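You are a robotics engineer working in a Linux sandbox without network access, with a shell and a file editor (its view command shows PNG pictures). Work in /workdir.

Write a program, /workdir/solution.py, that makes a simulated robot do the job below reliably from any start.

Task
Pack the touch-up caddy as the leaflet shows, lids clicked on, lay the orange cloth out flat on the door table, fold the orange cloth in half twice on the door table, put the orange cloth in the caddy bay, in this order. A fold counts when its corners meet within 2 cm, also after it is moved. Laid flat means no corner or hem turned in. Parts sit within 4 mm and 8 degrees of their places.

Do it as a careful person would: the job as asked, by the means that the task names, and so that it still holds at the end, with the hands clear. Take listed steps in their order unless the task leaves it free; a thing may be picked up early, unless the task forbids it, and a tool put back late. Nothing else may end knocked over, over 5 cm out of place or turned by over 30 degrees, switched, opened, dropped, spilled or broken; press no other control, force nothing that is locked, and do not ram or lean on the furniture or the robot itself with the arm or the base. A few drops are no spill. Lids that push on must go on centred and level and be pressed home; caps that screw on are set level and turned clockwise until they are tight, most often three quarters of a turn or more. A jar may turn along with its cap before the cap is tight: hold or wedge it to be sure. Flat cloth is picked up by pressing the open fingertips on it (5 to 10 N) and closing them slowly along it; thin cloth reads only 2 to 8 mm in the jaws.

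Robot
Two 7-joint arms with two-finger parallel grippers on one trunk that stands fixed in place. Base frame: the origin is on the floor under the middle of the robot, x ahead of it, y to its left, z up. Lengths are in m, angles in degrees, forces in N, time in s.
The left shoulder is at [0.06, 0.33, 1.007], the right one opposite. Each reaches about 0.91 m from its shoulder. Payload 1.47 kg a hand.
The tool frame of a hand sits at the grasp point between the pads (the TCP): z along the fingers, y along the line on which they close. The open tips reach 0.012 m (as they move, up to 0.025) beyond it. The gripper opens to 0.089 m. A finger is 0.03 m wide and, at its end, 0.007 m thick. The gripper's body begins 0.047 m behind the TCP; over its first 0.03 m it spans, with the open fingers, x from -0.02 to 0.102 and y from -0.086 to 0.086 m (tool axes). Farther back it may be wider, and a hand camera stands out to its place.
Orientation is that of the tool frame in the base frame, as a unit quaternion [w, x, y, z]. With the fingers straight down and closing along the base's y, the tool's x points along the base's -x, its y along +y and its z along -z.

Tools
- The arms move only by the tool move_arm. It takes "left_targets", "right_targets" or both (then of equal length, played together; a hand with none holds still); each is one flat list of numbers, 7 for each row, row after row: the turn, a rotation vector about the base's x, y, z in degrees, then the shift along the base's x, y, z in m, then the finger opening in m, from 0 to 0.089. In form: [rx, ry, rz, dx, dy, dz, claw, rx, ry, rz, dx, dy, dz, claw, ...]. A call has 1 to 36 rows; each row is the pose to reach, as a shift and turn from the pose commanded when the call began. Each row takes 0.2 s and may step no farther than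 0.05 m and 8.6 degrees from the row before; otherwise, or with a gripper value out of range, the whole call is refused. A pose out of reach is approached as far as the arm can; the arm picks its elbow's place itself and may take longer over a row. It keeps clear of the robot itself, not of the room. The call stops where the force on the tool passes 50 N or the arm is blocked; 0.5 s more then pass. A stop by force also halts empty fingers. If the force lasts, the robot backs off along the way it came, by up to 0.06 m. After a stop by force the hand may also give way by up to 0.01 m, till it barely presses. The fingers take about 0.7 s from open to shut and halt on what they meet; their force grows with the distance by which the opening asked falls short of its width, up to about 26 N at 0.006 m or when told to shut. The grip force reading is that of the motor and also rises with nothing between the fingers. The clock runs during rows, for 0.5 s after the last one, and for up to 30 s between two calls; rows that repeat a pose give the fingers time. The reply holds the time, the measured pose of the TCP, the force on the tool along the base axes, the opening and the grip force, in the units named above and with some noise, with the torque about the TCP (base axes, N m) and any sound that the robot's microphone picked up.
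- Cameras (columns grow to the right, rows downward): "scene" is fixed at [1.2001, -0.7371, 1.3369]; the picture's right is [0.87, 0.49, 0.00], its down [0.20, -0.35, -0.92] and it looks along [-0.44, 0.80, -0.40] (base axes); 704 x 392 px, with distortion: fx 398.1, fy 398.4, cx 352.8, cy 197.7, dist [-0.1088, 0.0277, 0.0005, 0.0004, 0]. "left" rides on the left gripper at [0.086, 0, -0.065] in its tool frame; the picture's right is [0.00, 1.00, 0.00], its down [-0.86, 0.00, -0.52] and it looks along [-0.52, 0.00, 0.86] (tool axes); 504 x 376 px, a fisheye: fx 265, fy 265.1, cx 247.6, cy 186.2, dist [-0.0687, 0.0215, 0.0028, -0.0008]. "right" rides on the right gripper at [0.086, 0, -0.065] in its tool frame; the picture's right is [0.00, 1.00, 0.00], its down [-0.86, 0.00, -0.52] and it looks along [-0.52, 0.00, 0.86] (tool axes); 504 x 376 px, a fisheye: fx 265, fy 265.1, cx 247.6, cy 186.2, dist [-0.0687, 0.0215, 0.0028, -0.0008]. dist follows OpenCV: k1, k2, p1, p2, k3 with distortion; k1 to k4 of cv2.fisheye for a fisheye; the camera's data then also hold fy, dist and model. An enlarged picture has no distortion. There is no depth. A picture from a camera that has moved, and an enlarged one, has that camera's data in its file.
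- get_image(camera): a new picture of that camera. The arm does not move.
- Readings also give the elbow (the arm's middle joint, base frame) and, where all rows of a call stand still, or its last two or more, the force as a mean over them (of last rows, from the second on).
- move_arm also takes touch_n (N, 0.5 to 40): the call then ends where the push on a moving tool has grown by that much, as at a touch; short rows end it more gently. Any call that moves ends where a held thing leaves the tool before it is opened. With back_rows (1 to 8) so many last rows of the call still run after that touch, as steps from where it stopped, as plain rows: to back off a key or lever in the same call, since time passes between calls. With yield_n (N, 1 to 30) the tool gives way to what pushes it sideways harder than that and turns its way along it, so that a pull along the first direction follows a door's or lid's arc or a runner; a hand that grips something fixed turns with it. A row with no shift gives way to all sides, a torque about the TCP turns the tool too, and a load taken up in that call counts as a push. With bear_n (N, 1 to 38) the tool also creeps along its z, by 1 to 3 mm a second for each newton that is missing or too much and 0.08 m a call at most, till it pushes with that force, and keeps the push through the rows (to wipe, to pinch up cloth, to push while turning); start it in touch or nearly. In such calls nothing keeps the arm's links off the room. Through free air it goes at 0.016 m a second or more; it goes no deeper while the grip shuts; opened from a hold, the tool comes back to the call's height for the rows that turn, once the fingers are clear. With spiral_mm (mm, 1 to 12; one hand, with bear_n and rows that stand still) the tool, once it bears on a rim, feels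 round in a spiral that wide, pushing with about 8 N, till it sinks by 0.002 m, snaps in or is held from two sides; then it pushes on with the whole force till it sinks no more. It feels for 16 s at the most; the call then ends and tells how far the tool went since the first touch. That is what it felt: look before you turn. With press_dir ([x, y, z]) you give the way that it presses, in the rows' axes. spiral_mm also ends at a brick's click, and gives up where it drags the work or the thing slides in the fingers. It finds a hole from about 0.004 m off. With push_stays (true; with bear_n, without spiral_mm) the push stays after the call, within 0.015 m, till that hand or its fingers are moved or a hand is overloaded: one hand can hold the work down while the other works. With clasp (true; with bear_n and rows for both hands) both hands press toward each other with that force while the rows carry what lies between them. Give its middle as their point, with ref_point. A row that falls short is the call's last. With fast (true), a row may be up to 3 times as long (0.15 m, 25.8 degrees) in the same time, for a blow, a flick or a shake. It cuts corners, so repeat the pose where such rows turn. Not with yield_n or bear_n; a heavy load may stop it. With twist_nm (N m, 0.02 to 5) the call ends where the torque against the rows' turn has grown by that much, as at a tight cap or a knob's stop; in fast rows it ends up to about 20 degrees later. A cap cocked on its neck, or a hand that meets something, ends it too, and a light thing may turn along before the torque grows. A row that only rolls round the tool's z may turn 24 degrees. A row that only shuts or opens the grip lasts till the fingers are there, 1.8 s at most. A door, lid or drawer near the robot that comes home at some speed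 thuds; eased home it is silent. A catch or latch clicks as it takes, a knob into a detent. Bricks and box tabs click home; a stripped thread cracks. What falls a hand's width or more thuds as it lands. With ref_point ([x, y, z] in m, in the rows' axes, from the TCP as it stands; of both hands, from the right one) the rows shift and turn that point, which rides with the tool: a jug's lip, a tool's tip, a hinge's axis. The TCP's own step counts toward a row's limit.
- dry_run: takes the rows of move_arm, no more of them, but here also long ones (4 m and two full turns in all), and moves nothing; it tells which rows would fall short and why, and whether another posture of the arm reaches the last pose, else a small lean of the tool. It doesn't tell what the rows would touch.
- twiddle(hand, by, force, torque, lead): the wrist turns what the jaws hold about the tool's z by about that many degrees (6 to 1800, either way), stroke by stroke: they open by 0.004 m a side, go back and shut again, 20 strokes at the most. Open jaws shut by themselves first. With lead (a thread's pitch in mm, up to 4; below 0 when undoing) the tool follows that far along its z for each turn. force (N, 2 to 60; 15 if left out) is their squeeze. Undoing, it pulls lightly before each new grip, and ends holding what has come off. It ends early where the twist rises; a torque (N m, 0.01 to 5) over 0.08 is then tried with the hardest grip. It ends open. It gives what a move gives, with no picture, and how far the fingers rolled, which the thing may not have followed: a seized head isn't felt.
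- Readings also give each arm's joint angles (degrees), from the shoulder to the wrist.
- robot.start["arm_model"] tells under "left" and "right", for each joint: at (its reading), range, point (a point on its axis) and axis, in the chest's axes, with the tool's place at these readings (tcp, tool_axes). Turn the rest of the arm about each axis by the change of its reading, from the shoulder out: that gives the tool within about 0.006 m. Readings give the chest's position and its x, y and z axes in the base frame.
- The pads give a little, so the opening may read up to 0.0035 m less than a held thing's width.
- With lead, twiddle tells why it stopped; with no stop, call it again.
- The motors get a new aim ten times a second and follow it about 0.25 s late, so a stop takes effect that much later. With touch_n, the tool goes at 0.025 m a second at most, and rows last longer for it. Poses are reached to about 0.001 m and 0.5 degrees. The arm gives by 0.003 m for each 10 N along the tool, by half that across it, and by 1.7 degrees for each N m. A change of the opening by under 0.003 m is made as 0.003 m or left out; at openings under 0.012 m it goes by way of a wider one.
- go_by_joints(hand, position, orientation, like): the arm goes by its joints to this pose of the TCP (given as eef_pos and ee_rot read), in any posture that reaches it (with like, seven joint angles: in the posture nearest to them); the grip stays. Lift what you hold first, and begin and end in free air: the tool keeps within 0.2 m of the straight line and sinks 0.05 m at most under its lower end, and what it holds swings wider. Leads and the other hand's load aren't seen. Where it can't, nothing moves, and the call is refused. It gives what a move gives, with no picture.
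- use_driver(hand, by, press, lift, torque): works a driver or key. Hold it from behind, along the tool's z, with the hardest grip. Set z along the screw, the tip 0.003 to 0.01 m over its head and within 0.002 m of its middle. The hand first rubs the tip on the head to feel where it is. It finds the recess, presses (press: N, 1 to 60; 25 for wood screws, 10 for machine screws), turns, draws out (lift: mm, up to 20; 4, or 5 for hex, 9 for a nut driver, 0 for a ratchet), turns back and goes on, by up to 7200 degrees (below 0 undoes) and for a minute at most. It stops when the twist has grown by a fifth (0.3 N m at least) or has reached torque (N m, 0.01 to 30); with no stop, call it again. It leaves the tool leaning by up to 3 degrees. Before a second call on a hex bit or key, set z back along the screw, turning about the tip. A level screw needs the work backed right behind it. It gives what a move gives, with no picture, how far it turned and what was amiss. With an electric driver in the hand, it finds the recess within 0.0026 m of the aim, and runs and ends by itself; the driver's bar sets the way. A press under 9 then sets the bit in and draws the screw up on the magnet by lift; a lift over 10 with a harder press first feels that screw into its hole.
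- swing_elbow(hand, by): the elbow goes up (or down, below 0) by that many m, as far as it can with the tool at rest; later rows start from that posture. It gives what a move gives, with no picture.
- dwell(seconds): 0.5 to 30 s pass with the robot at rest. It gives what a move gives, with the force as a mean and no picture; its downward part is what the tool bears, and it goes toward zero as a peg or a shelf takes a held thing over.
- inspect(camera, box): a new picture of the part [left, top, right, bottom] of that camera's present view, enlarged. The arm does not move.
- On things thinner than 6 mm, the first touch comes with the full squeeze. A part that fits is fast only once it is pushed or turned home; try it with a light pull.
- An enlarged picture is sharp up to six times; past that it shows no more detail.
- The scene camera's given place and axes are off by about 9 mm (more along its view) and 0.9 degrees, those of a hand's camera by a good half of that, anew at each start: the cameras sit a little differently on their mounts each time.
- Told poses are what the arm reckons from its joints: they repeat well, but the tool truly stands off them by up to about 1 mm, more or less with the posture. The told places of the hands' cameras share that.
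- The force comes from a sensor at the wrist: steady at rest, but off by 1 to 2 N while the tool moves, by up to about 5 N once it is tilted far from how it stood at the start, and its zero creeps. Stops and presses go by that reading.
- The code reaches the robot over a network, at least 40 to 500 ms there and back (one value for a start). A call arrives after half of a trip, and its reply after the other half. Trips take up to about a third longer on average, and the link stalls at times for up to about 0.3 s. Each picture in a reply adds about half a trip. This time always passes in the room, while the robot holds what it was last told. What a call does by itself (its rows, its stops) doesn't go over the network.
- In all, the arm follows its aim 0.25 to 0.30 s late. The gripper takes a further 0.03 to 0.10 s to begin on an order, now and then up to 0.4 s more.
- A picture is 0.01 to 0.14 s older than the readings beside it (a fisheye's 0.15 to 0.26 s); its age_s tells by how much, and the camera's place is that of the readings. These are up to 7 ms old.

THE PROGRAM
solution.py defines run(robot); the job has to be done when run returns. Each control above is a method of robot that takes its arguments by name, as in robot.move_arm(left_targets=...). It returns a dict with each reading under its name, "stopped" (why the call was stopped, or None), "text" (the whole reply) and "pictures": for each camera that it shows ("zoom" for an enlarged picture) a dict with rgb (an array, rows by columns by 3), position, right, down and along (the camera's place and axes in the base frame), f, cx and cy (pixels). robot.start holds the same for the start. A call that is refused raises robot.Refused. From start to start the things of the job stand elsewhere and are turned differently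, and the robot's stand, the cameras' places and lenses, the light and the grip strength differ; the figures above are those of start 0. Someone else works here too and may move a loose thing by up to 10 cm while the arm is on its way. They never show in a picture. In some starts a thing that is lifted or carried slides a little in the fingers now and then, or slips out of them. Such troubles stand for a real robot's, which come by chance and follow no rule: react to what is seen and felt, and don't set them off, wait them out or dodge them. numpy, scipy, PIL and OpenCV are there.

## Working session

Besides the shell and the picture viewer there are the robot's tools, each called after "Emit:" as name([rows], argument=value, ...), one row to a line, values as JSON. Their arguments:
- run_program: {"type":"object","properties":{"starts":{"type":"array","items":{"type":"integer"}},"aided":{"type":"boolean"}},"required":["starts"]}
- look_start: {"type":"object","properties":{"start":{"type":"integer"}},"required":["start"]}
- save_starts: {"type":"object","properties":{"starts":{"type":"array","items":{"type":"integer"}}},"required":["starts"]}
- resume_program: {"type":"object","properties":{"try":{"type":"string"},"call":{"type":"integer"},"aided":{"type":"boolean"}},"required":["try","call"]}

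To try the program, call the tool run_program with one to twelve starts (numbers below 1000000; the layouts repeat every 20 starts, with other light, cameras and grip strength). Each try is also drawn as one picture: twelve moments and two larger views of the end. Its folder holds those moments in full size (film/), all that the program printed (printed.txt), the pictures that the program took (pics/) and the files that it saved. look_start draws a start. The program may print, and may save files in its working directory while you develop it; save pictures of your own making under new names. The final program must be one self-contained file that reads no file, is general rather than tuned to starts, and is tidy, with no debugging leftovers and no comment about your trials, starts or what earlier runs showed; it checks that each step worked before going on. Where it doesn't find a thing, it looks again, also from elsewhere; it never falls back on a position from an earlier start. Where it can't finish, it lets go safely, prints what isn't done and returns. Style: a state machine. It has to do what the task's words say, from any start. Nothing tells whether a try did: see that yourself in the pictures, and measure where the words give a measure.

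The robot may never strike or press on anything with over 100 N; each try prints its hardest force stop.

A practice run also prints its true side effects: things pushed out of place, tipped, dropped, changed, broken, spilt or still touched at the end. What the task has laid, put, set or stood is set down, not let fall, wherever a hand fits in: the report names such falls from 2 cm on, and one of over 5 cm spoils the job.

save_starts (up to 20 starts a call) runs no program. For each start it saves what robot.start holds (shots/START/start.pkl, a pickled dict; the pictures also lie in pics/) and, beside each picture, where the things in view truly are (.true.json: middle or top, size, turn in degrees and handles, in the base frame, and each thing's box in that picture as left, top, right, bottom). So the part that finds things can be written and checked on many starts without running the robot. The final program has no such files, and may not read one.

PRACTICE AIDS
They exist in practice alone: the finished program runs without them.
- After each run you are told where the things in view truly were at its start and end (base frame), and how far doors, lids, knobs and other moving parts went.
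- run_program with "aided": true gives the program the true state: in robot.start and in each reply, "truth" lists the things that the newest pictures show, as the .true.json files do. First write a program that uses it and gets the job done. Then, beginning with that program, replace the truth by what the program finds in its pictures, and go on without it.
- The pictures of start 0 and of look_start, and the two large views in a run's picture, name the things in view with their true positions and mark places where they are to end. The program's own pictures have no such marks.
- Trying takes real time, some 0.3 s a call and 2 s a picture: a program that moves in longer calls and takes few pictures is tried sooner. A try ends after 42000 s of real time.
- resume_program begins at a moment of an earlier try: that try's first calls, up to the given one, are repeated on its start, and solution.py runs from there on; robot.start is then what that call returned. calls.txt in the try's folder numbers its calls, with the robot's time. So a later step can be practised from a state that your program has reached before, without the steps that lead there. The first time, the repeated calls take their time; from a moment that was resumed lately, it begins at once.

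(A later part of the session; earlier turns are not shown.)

View /workdir/tmp/z.png

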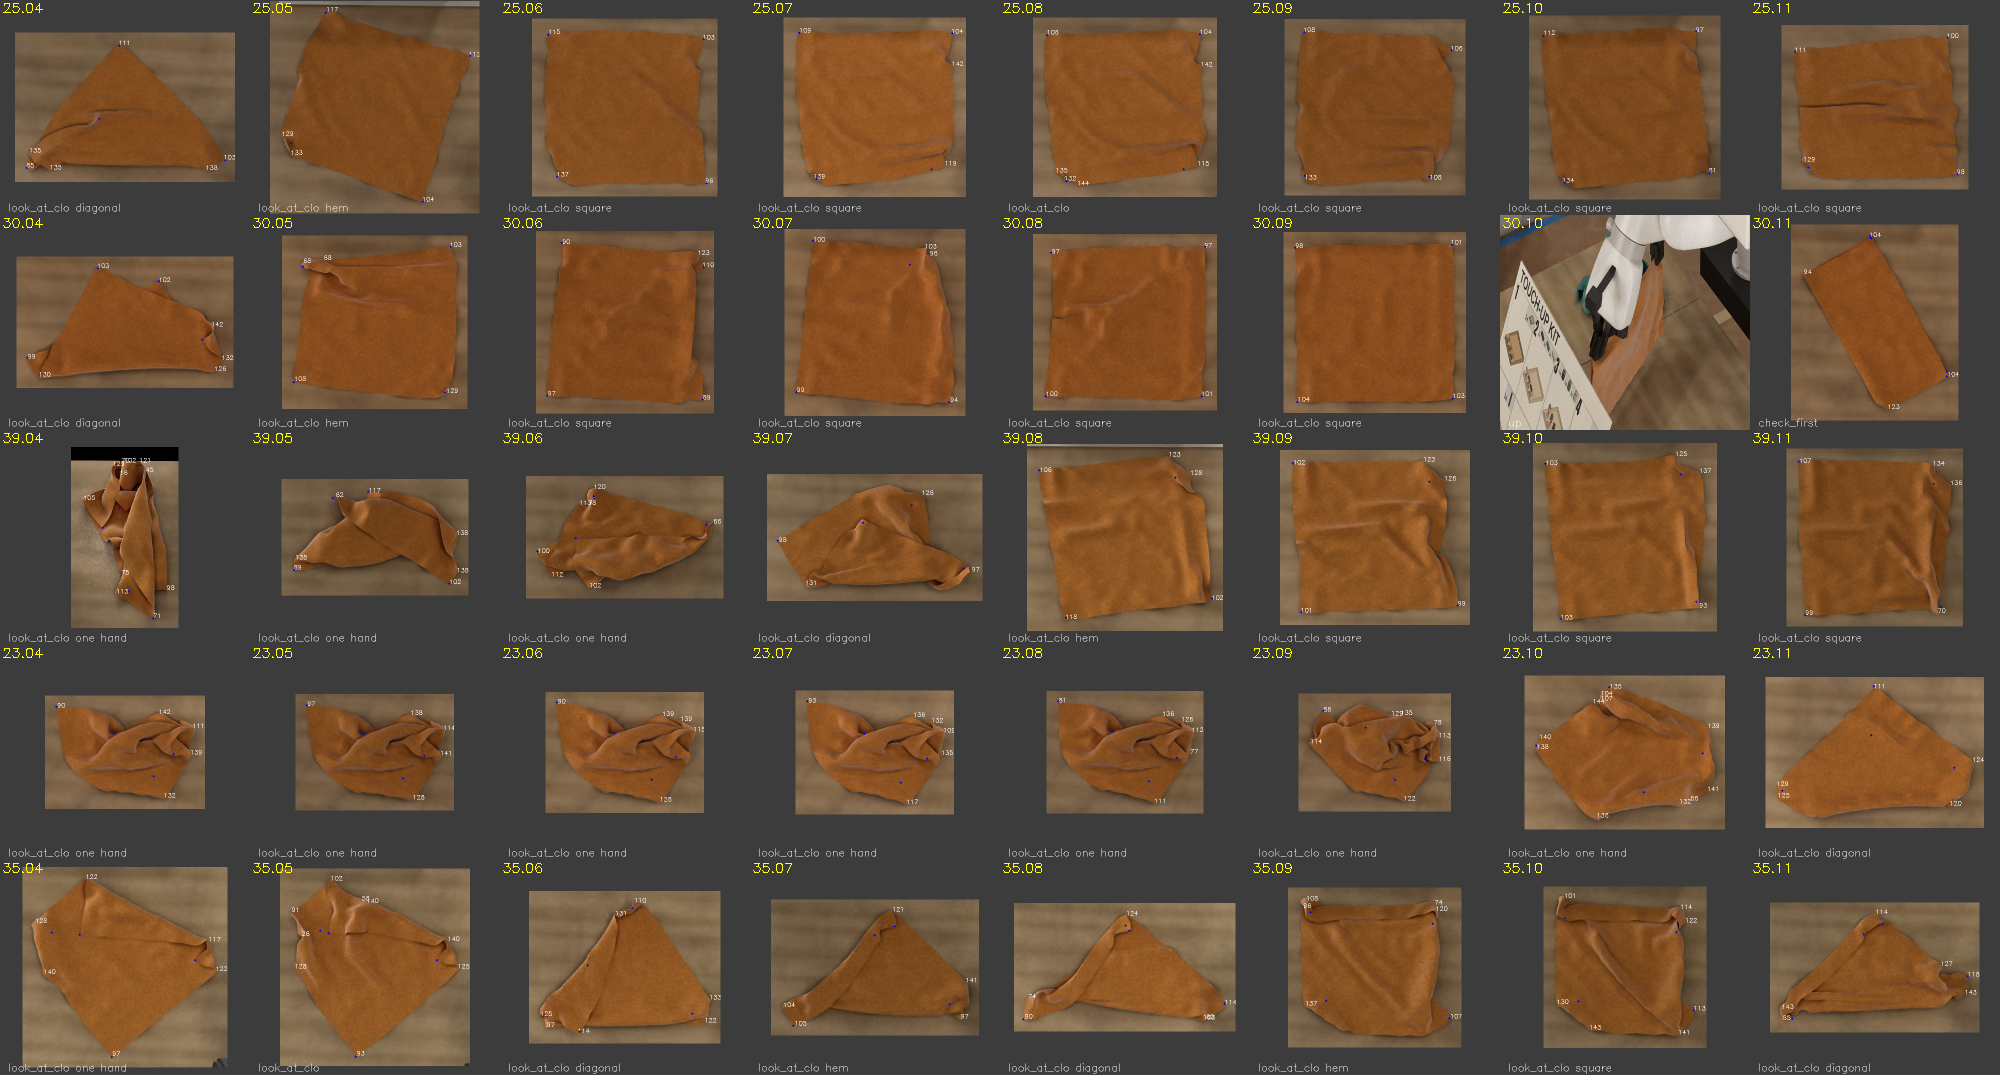

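```bash
cd /workdir; wc -l src/*.py; cat mk.sh; cat dev/x6.py
```

```text
  182 src/a_motion.py
  150 src/b_vis.py
  205 src/c_parts.py
   48 src/d_stand.py
  156 src/e_cloth.py
  240 src/f_pack.py
  400 src/g_fold.py
   55 src/h_job.py
   49 src/z_dbg.py
 1485 total
#!/bin/bash
# mk.sh [experiment files]: dev build;  mk.sh final: without debug lines
cd /workdir
if [ "$1" = final ]; then cat src/[a-h]_*.py | grep -v '#dbg' > solution.py; else cat src/[a-h]_*.py src/z_dbg.py "$@" > solution.py; fi
python -m py_compile solution.py
import traceback
def run(robot):
    job = Job(robot); state = dbg_begin(job, job.get_ready); errors = 0; Folding.MOST_LAYS = 10; folds = 0
    while state:
        try:
            dbg_state(job, state)
            if state.__name__ == 'look_at_cloth' and folds: state = job.standing.bring_back
            folds += state.__name__ == 'fold_second'
            state = state()
        except Exception as e:
            dbg('ERROR', traceback.format_exc()[-600:]); errors += 1
            if errors > 2: break
            owner = state.__self__
            state = job.standing.note_place if owner is job.packing and job.wood is not None else job.give_up
    dbg('UNDONE', job.undone(), job.rig.reply['time_s'])
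```

```bash
cd /workdir; cat src/a_motion.py src/b_vis.py
```

```text
"""Packs the touch-up caddy, lays the orange cloth out, folds it twice and puts it into the caddy's bay.

The job is a state machine: every state is a method that does one step, checks it and returns the next state.
The left hand's camera does all the looking. The leaflet's stand is slid aside for the work with both hands and put back.
Lengths are in metres, angles in degrees.
"""
from dataclasses import dataclass
from itertools import permutations, product

import cv2
import numpy as np
from scipy.ndimage import gaussian_filter1d
from scipy.optimize import least_squares
from scipy.spatial.transform import Rotation as Rot

TABLE, TABLE_NEAR, TABLE_FAR = 0.88, 0.37, 1.03
UP = np.array([0.0, 0.0, 1.0])
WIDE = 0.089
HALF_FINGER = 0.014
CAMERA_PLACE = np.array([0.086, 0.0, -0.065])
CAMERA_AXES = np.array([[0.0, 1.0, 0.0], [-0.857, 0.0, -0.515], [-0.515, 0.0, 0.857]]).T


class Trouble(Exception):
    """The job cannot go on."""


# ---------------------------------------------------------------- geometry

def at(xy, z):
    xy = np.asarray(xy, float)[..., :2]
    return np.concatenate([xy, np.broadcast_to(z, xy.shape[:-1])[..., None]], -1)


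def along(angle):
    return np.stack([np.cos(np.radians(angle)), np.sin(np.radians(angle))], -1)


def turned(xy, angle):
    return np.asarray(xy, float) @ np.array([along(angle), along(angle + 90)])


def length(v):
    return np.linalg.norm(v, axis=-1)


def unit(v):
    return np.asarray(v, float) / np.maximum(length(v), 1e-9)[..., None]


def cross(a, b):
    return a[..., 0] * b[..., 1] - a[..., 1] * b[..., 0]


def heading(v):
    return float(np.degrees(np.arctan2(v[1], v[0])))


def wrap(angle, period=360.0):
    return (angle + period / 2) % period - period / 2


def placed(pose, xy):
    """Points of a thing's own frame in the base frame; its pose is (x, y, yaw)."""
    return pose[:2] + turned(np.asarray(xy)[..., :2], pose[2])


def own(pose, xy):
    """Points of the base frame in a thing's own frame."""
    return turned(np.asarray(xy)[..., :2] - pose[:2], -pose[2])


# ---------------------------------------------------------------- arms

def tool(yaw, tilt=0.0):
    """Orientation with the camera's side toward `yaw` and the fingers tilted that way from straight down."""
    return Rot.from_euler('ZY', [yaw, -tilt], degrees=True).as_matrix() @ np.diag([1.0, -1.0, -1.0])


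def tip_length(opening):
    return 0.025 - 2.2 * (opening - 0.012) ** 2


def tip_pose(xy, z, yaw, tilt, opening):
    """Pose that has the fingertips over a spot with their lowest edge at z."""
    R = tool(yaw, tilt)
    return at(xy, z + HALF_FINGER * abs(R[2, 0])) - tip_length(opening) * R[:, 2], R


def clearance(p, R, opening, cloud):
    """Least distance from the hand to the points; below zero where it would hit them."""
    x, y, z = ((cloud - p) @ R).T
    behind = tip_length(opening) - z
    fingers = np.max([abs(x) - 0.015, abs(y) - opening / 2 - 0.0075 - 0.5 * np.clip(behind, 0, 0.055), -behind], 0)
    body = np.max([abs(x - 0.04) - 0.065, abs(y) - 0.086, z + 0.047], 0)
    wrist = np.max([abs(x) - 0.05, abs(y) - 0.086, z + 0.075], 0)
    return min(fingers.min(), body.min(), wrist.min())


class Arm:
    """One arm's latest readings, and its reach."""

    def __init__(self, side):
        self.side = side
        self.shoulder = np.array([0.06, 0.33 if side == 'left' else -0.33, 1.007])
        self.claw = WIDE
        self.p = self.R = self.width = self.force = None

    def read(self, reply):
        w, x, y, z = reply[self.side + '_ee_rot']
        self.p, self.R = np.array(reply[self.side + '_eef_pos']), Rot.from_quat([x, y, z, w]).as_matrix()
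        self.width, self.force = reply[self.side + '_width'], np.array(reply[self.side + '_contact_force'])

    def reaches(self, p, R):
        to_wrist = p - 0.247 * R[:, 2] - self.shoulder
        ahead = to_wrist @ R[:, 2]
        return np.hypot(ahead, np.sqrt(to_wrist @ to_wrist - ahead ** 2) - 0.076) < 0.63

    def least_tilt(self, xy, z, yaw):
        """The least tilt with which the fingertips reach a spot; 90 if there is none."""
        return next((tilt for tilt in np.arange(0, 60, 2.0) if self.reaches(*tip_pose(xy, z, yaw, tilt, 0.03))), 90.0)

    def carrying(self, xy, height, yaw, lean=(0.0, 0.0)):
        """Pose with the shut fingertips that high over the table. They point by `lean` degrees along x and y, and farther out if the reach asks for it."""
        for extra in range(0, 70, 2):
            x, y = lean + extra * unit(xy - self.shoulder[:2])
            R = Rot.from_rotvec([y, -x, 0], degrees=True).as_matrix() @ tool(yaw)
            p = at(xy, TABLE + height) - tip_length(0) * R[:, 2]
            if self.reaches(p, R):
                return p, R
        raise Trouble(f'the {self.side} arm does not reach {np.round(xy, 2)}')


class Rig:
    """Moves the arms through poses of the base frame."""

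    def __init__(self, robot):
        self.robot = robot
        self.arms = self.left, self.right = Arm('left'), Arm('right')
        self.reply = None
        self.read(robot.start)

    def read(self, reply):
        self.reply = reply
        for arm in self.arms:
            arm.read(reply)
        return reply['stopped']

    def move(self, plans, step=0.045, still=0, **options):
        """Each arm of `plans` passes its equally many goals (position, orientation[, opening]), where None keeps a value. Returns why it stopped, if so."""
        tracks = {arm: [(arm.p, arm.R, arm.claw)] for arm in plans}
        for goals in zip(*plans.values()):
            legs = {}
            for arm, goal in zip(plans, goals):
                last = tracks[arm][-1]
                p, R, claw = [old if new is None else new for old, new in zip(last, (*goal, None))]
                legs[arm] = last, np.asarray(p) - last[0], Rot.from_matrix(R @ last[1].T).as_rotvec(), claw - last[2]
            count = int(np.ceil(max(max(length(shift) / step, np.degrees(length(turn)) / 8, 1) for _, shift, turn, _ in legs.values())))
            for arm, ((p, R, claw), shift, turn, widening) in legs.items():
                tracks[arm] += [(p + s * shift, Rot.from_rotvec(s * turn).as_matrix() @ R, claw + s * widening) for s in np.arange(1, count + 1) / count]
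        tracks = {arm: track[1:] + track[-1:] * still for arm, track in tracks.items()}
        for first in range(0, max(map(len, tracks.values())), 36):
            rows = {}
            for arm, track in tracks.items():
                part = track[first:first + 36]
                arm.claw = part[-1][2]
                rows[arm.side + '_targets'] = [float(v) for p, R, claw in part for v in (
                    *Rot.from_matrix(R @ arm.R.T).as_rotvec(degrees=True), *(p - arm.p), np.clip(claw, 0, WIDE))]
            stopped = self.read(self.robot.move_arm(**rows, **options))
            dbg_move(self, tracks, first, options)  #dbg
            if stopped:
                return stopped
            if any(length(arm.p - track[first:first + 36][-1][0]) > 0.012 for arm, track in tracks.items()) and 'bear_n' not in options:
                return 'fell short'
        return None

    def go(self, arm, *goals, **options):
        return self.move({arm: goals}, **options)

    def swing(self, arm, p, R, like):
        x, y, z, w = Rot.from_matrix(R).as_quat()
        return self.read(self.robot.go_by_joints(hand=arm.side, position=[float(v) for v in p], orientation=[w, x, y, z], like=like))


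# ---------------------------------------------------------------- pictures

class View:
    """An enlarged (undistorted) picture of a hand camera, corrected for how the camera sits on its mount."""

    def __init__(self, picture, mount):
        axes = Rot.from_matrix(np.stack([picture['right'], picture['down'], picture['along']], 1)).as_matrix()
        self.picture = picture
        self.position = picture['position'] + axes @ mount[:3]
        self.axes = axes @ Rot.from_rotvec(mount[3:]).as_matrix()
        self.middle = np.array([picture['cx'], picture['cy']])

    def pixels(self, points):
        d = (points - self.position) @ self.axes
        return self.middle + self.picture['f'] * d[..., :2] / np.maximum(d[..., 2:], 1e-3)

    def points(self, pixels, z):
        rays = at((pixels - self.middle) / self.picture['f'], 1.0) @ self.axes.T
        return (self.position + rays * ((z - self.position[2]) / rays[..., 2])[..., None])[..., :2]

    def colours(self, points):
        """Colours at a two-dimensional array of points; black outside the picture."""
        return cv2.remap(self.picture['rgb'].astype(np.float32), self.pixels(points).astype(np.float32), None, cv2.INTER_LINEAR)


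class Map:
    """A view redrawn on a level plane: rows run along -x, columns along -y."""

    def __init__(self, view, centre, half, z=TABLE, cell=0.001):
        self.cell, self.origin = cell, np.asarray(centre[:2]) + half
        rows, columns = np.indices(np.round(2 * np.broadcast_to(half, 2) / cell).astype(int))
        self.grid = self.xy(np.dstack([columns, rows]))
        self.rgb = view.colours(at(self.grid, z))
        self.seen = cv2.erode((self.rgb.max(2) > 0).astype(np.uint8), np.ones((7, 7), np.uint8)) > 0

    def xy(self, cells):
        return self.origin - np.asarray(cells, float)[..., ::-1] * self.cell

    def cells(self, xy):
        return ((self.origin - np.asarray(xy)[..., :2]) / self.cell)[..., ::-1]


def tints(rgb):
    """Log ratios red/green and green/blue, and log brightness."""
    red, green, blue = np.moveaxis(np.log(rgb + 4), -1, 0)
    return np.stack([red - green, green - blue, green], -1)


class Eye:
    """The left hand's camera."""

    def __init__(self, rig):
        self.rig, self.arm, self.mount = rig, rig.left, np.zeros(6)

    def pose(self, position, yaw=0.0, tilt=31.0):
        R = tool(yaw, tilt)
        return np.asarray(position) - R @ CAMERA_PLACE, R

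    def look(self, centre, half, z=TABLE):
        """Enlarges the part of the picture that shows this patch."""
        patch = at(np.asarray(centre[:2]) + np.array([(a, b) for a in (-1, 0, 1) for b in (-1, 0, 1)]) * half, z)
        d = ((patch - self.arm.p) @ self.arm.R - CAMERA_PLACE) @ CAMERA_AXES
        lens = self.rig.robot.start['pictures']['left']
        size = np.array(lens['rgb'].shape[1::-1])
        angle = np.arccos(unit(d)[:, 2:])
        pixels = [lens['cx'], lens['cy']] + lens['f'] * unit(d[:, :2]) * angle * (1 + lens['dist'][0] * angle ** 2)
        low, high = np.clip(pixels.min(0) - 6, 0, size - 40), np.clip(pixels.max(0) + 6, 40, size)
        reply = self.rig.robot.inspect(camera='left', box=[int(v) for v in (*low, *high)])
        self.truth = reply.get('truth')  #dbg
        return View(reply['pictures']['zoom'], self.mount)


# ---------------------------------------------------------------- the caddy

RACK_TOP, BAY_FLOOR = 0.904, 0.885
PITCH = 0.07
SLOT_X, STRIP_X, MARKER_Y = 0.045, 0.0295, 0.035
BAY_MIDDLE, BAY_HALF = np.array([-0.1245, 0.0]), np.array([0.0995, 0.11])


def circle(centre, radius, count):
    normals = along(np.arange(count) * 360 / count + 5)
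    return np.hstack([centre + radius * normals, normals])


def rectangle(centre, half):
    rows = []
    for axis in (0, 1):
        normal, side = np.eye(2)[axis], np.eye(2)[1 - axis] * half
        for sign in (-1, 1):
            rows += [[*(centre + sign * normal * half + s * side), *(sign * normal)] for s in np.linspace(-0.7, 0.7, 2 + int(half[1 - axis] / 0.004))]
    return np.array(rows)


COLUMNS = -PITCH, 0.0, PITCH
RACK_RIMS = np.vstack([circle([0, y], 0.01825, 32) for y in COLUMNS] + [circle([0, MARKER_Y], 0.0076, 16)]
                      + [rectangle([SLOT_X, y], [0.008, 0.025]) for y in COLUMNS]
                      + [rectangle([STRIP_X, y], [0.0045, 0.025]) for y in COLUMNS])


def spot_rack(view, centre, half):
    """Rough pose of the rack, by its pattern of dark holes, or None."""
    plan = Map(view, centre, half, RACK_TOP, 0.002)
    light = cv2.GaussianBlur(tints(plan.rgb)[..., 2], (0, 0), 1)
    offsets = -0.002 * np.moveaxis(np.indices((141, 141)) - 70, 0, -1)
    best = 0.6, None
    for yaw in range(-45, 46, 3):
        x, y = np.moveaxis(turned(offsets, -yaw), -1, 0)
        dark = (np.hypot(x, wrap(y, PITCH)) < 0.018) | (np.hypot(x, y - MARKER_Y) < 0.008)
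        area = (abs(x) < 0.023) & (abs(y) < 0.104)
        pattern = np.where(area, dark[area].mean() - dark, 0).astype(np.float32)
        weights = area.astype(np.float32) / area.sum()
        spread = cv2.filter2D(light ** 2, -1, weights) - cv2.filter2D(light, -1, weights) ** 2
        match = cv2.filter2D(light, -1, pattern / area.sum()) / np.sqrt(np.maximum(spread, 0.01)) / pattern[area].std()
        if match.max() > best[0]:
            best = match.max(), np.array([*plan.grid.reshape(-1, 2)[match.argmax()], yaw])
    return best[1]


def find_edges(view, rims, pose, z, reach):
    """Pixels of the strongest edges across the rims (rows of point and normal), and which of them were found."""
    steps = np.arange(-reach, reach, 0.0001)
    points = at(placed(pose, rims[:, None, :2] + steps[:, None] * rims[:, None, 2:]), z)
    colours = view.colours(points)
    strength = length(gaussian_filter1d(colours, 3, axis=1, order=1))
    best = strength.argmax(1)
    found = (best > 0) & (best < len(steps) - 1) & (strength.max(1) > 0.6) & (colours.max(2).min(1) > 0)
    return view.pixels(points[np.arange(len(best)), best]), found


def fit_rims(pictures, mount, rims, pose, z, reaches, free_mount=False):
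    """Fits the pose of rims at height z, and on request the camera's mount, to the pictures. Also gives the share of the rims that agree."""
    spread = np.repeat([0.004, 0.008], 3)

    def views(guess):
        return [View(picture, guess[3:] * spread if free_mount else mount) for picture in pictures]

    def misses(guess):
        gaps = [((turned(view.points(pixels, z) - guess[:2], -guess[2]) - rims[:, :2]) * rims[:, 2:]).sum(1)[found]
                for view, (pixels, found) in zip(views(guess), edges)]
        return np.concatenate([*gaps, 0.0003 * guess[3:], [1e-5 * (guess[2] - pose[2])]]) / 0.0003

    fitted = np.r_[pose, mount / spread] if free_mount else np.array(pose, float)
    for reach in reaches:
        edges = [find_edges(view, rims, fitted[:3], z, reach) for view in views(fitted)]
        fitted = least_squares(misses, fitted, loss='cauchy', f_scale=reach / 0.001, x_scale='jac', max_nfev=40).x
    agreeing = (abs(misses(fitted)) < 2.5).sum() / len(rims) / len(pictures)
    return fitted[:3], fitted[3:] * spread if free_mount else mount, agreeing
```

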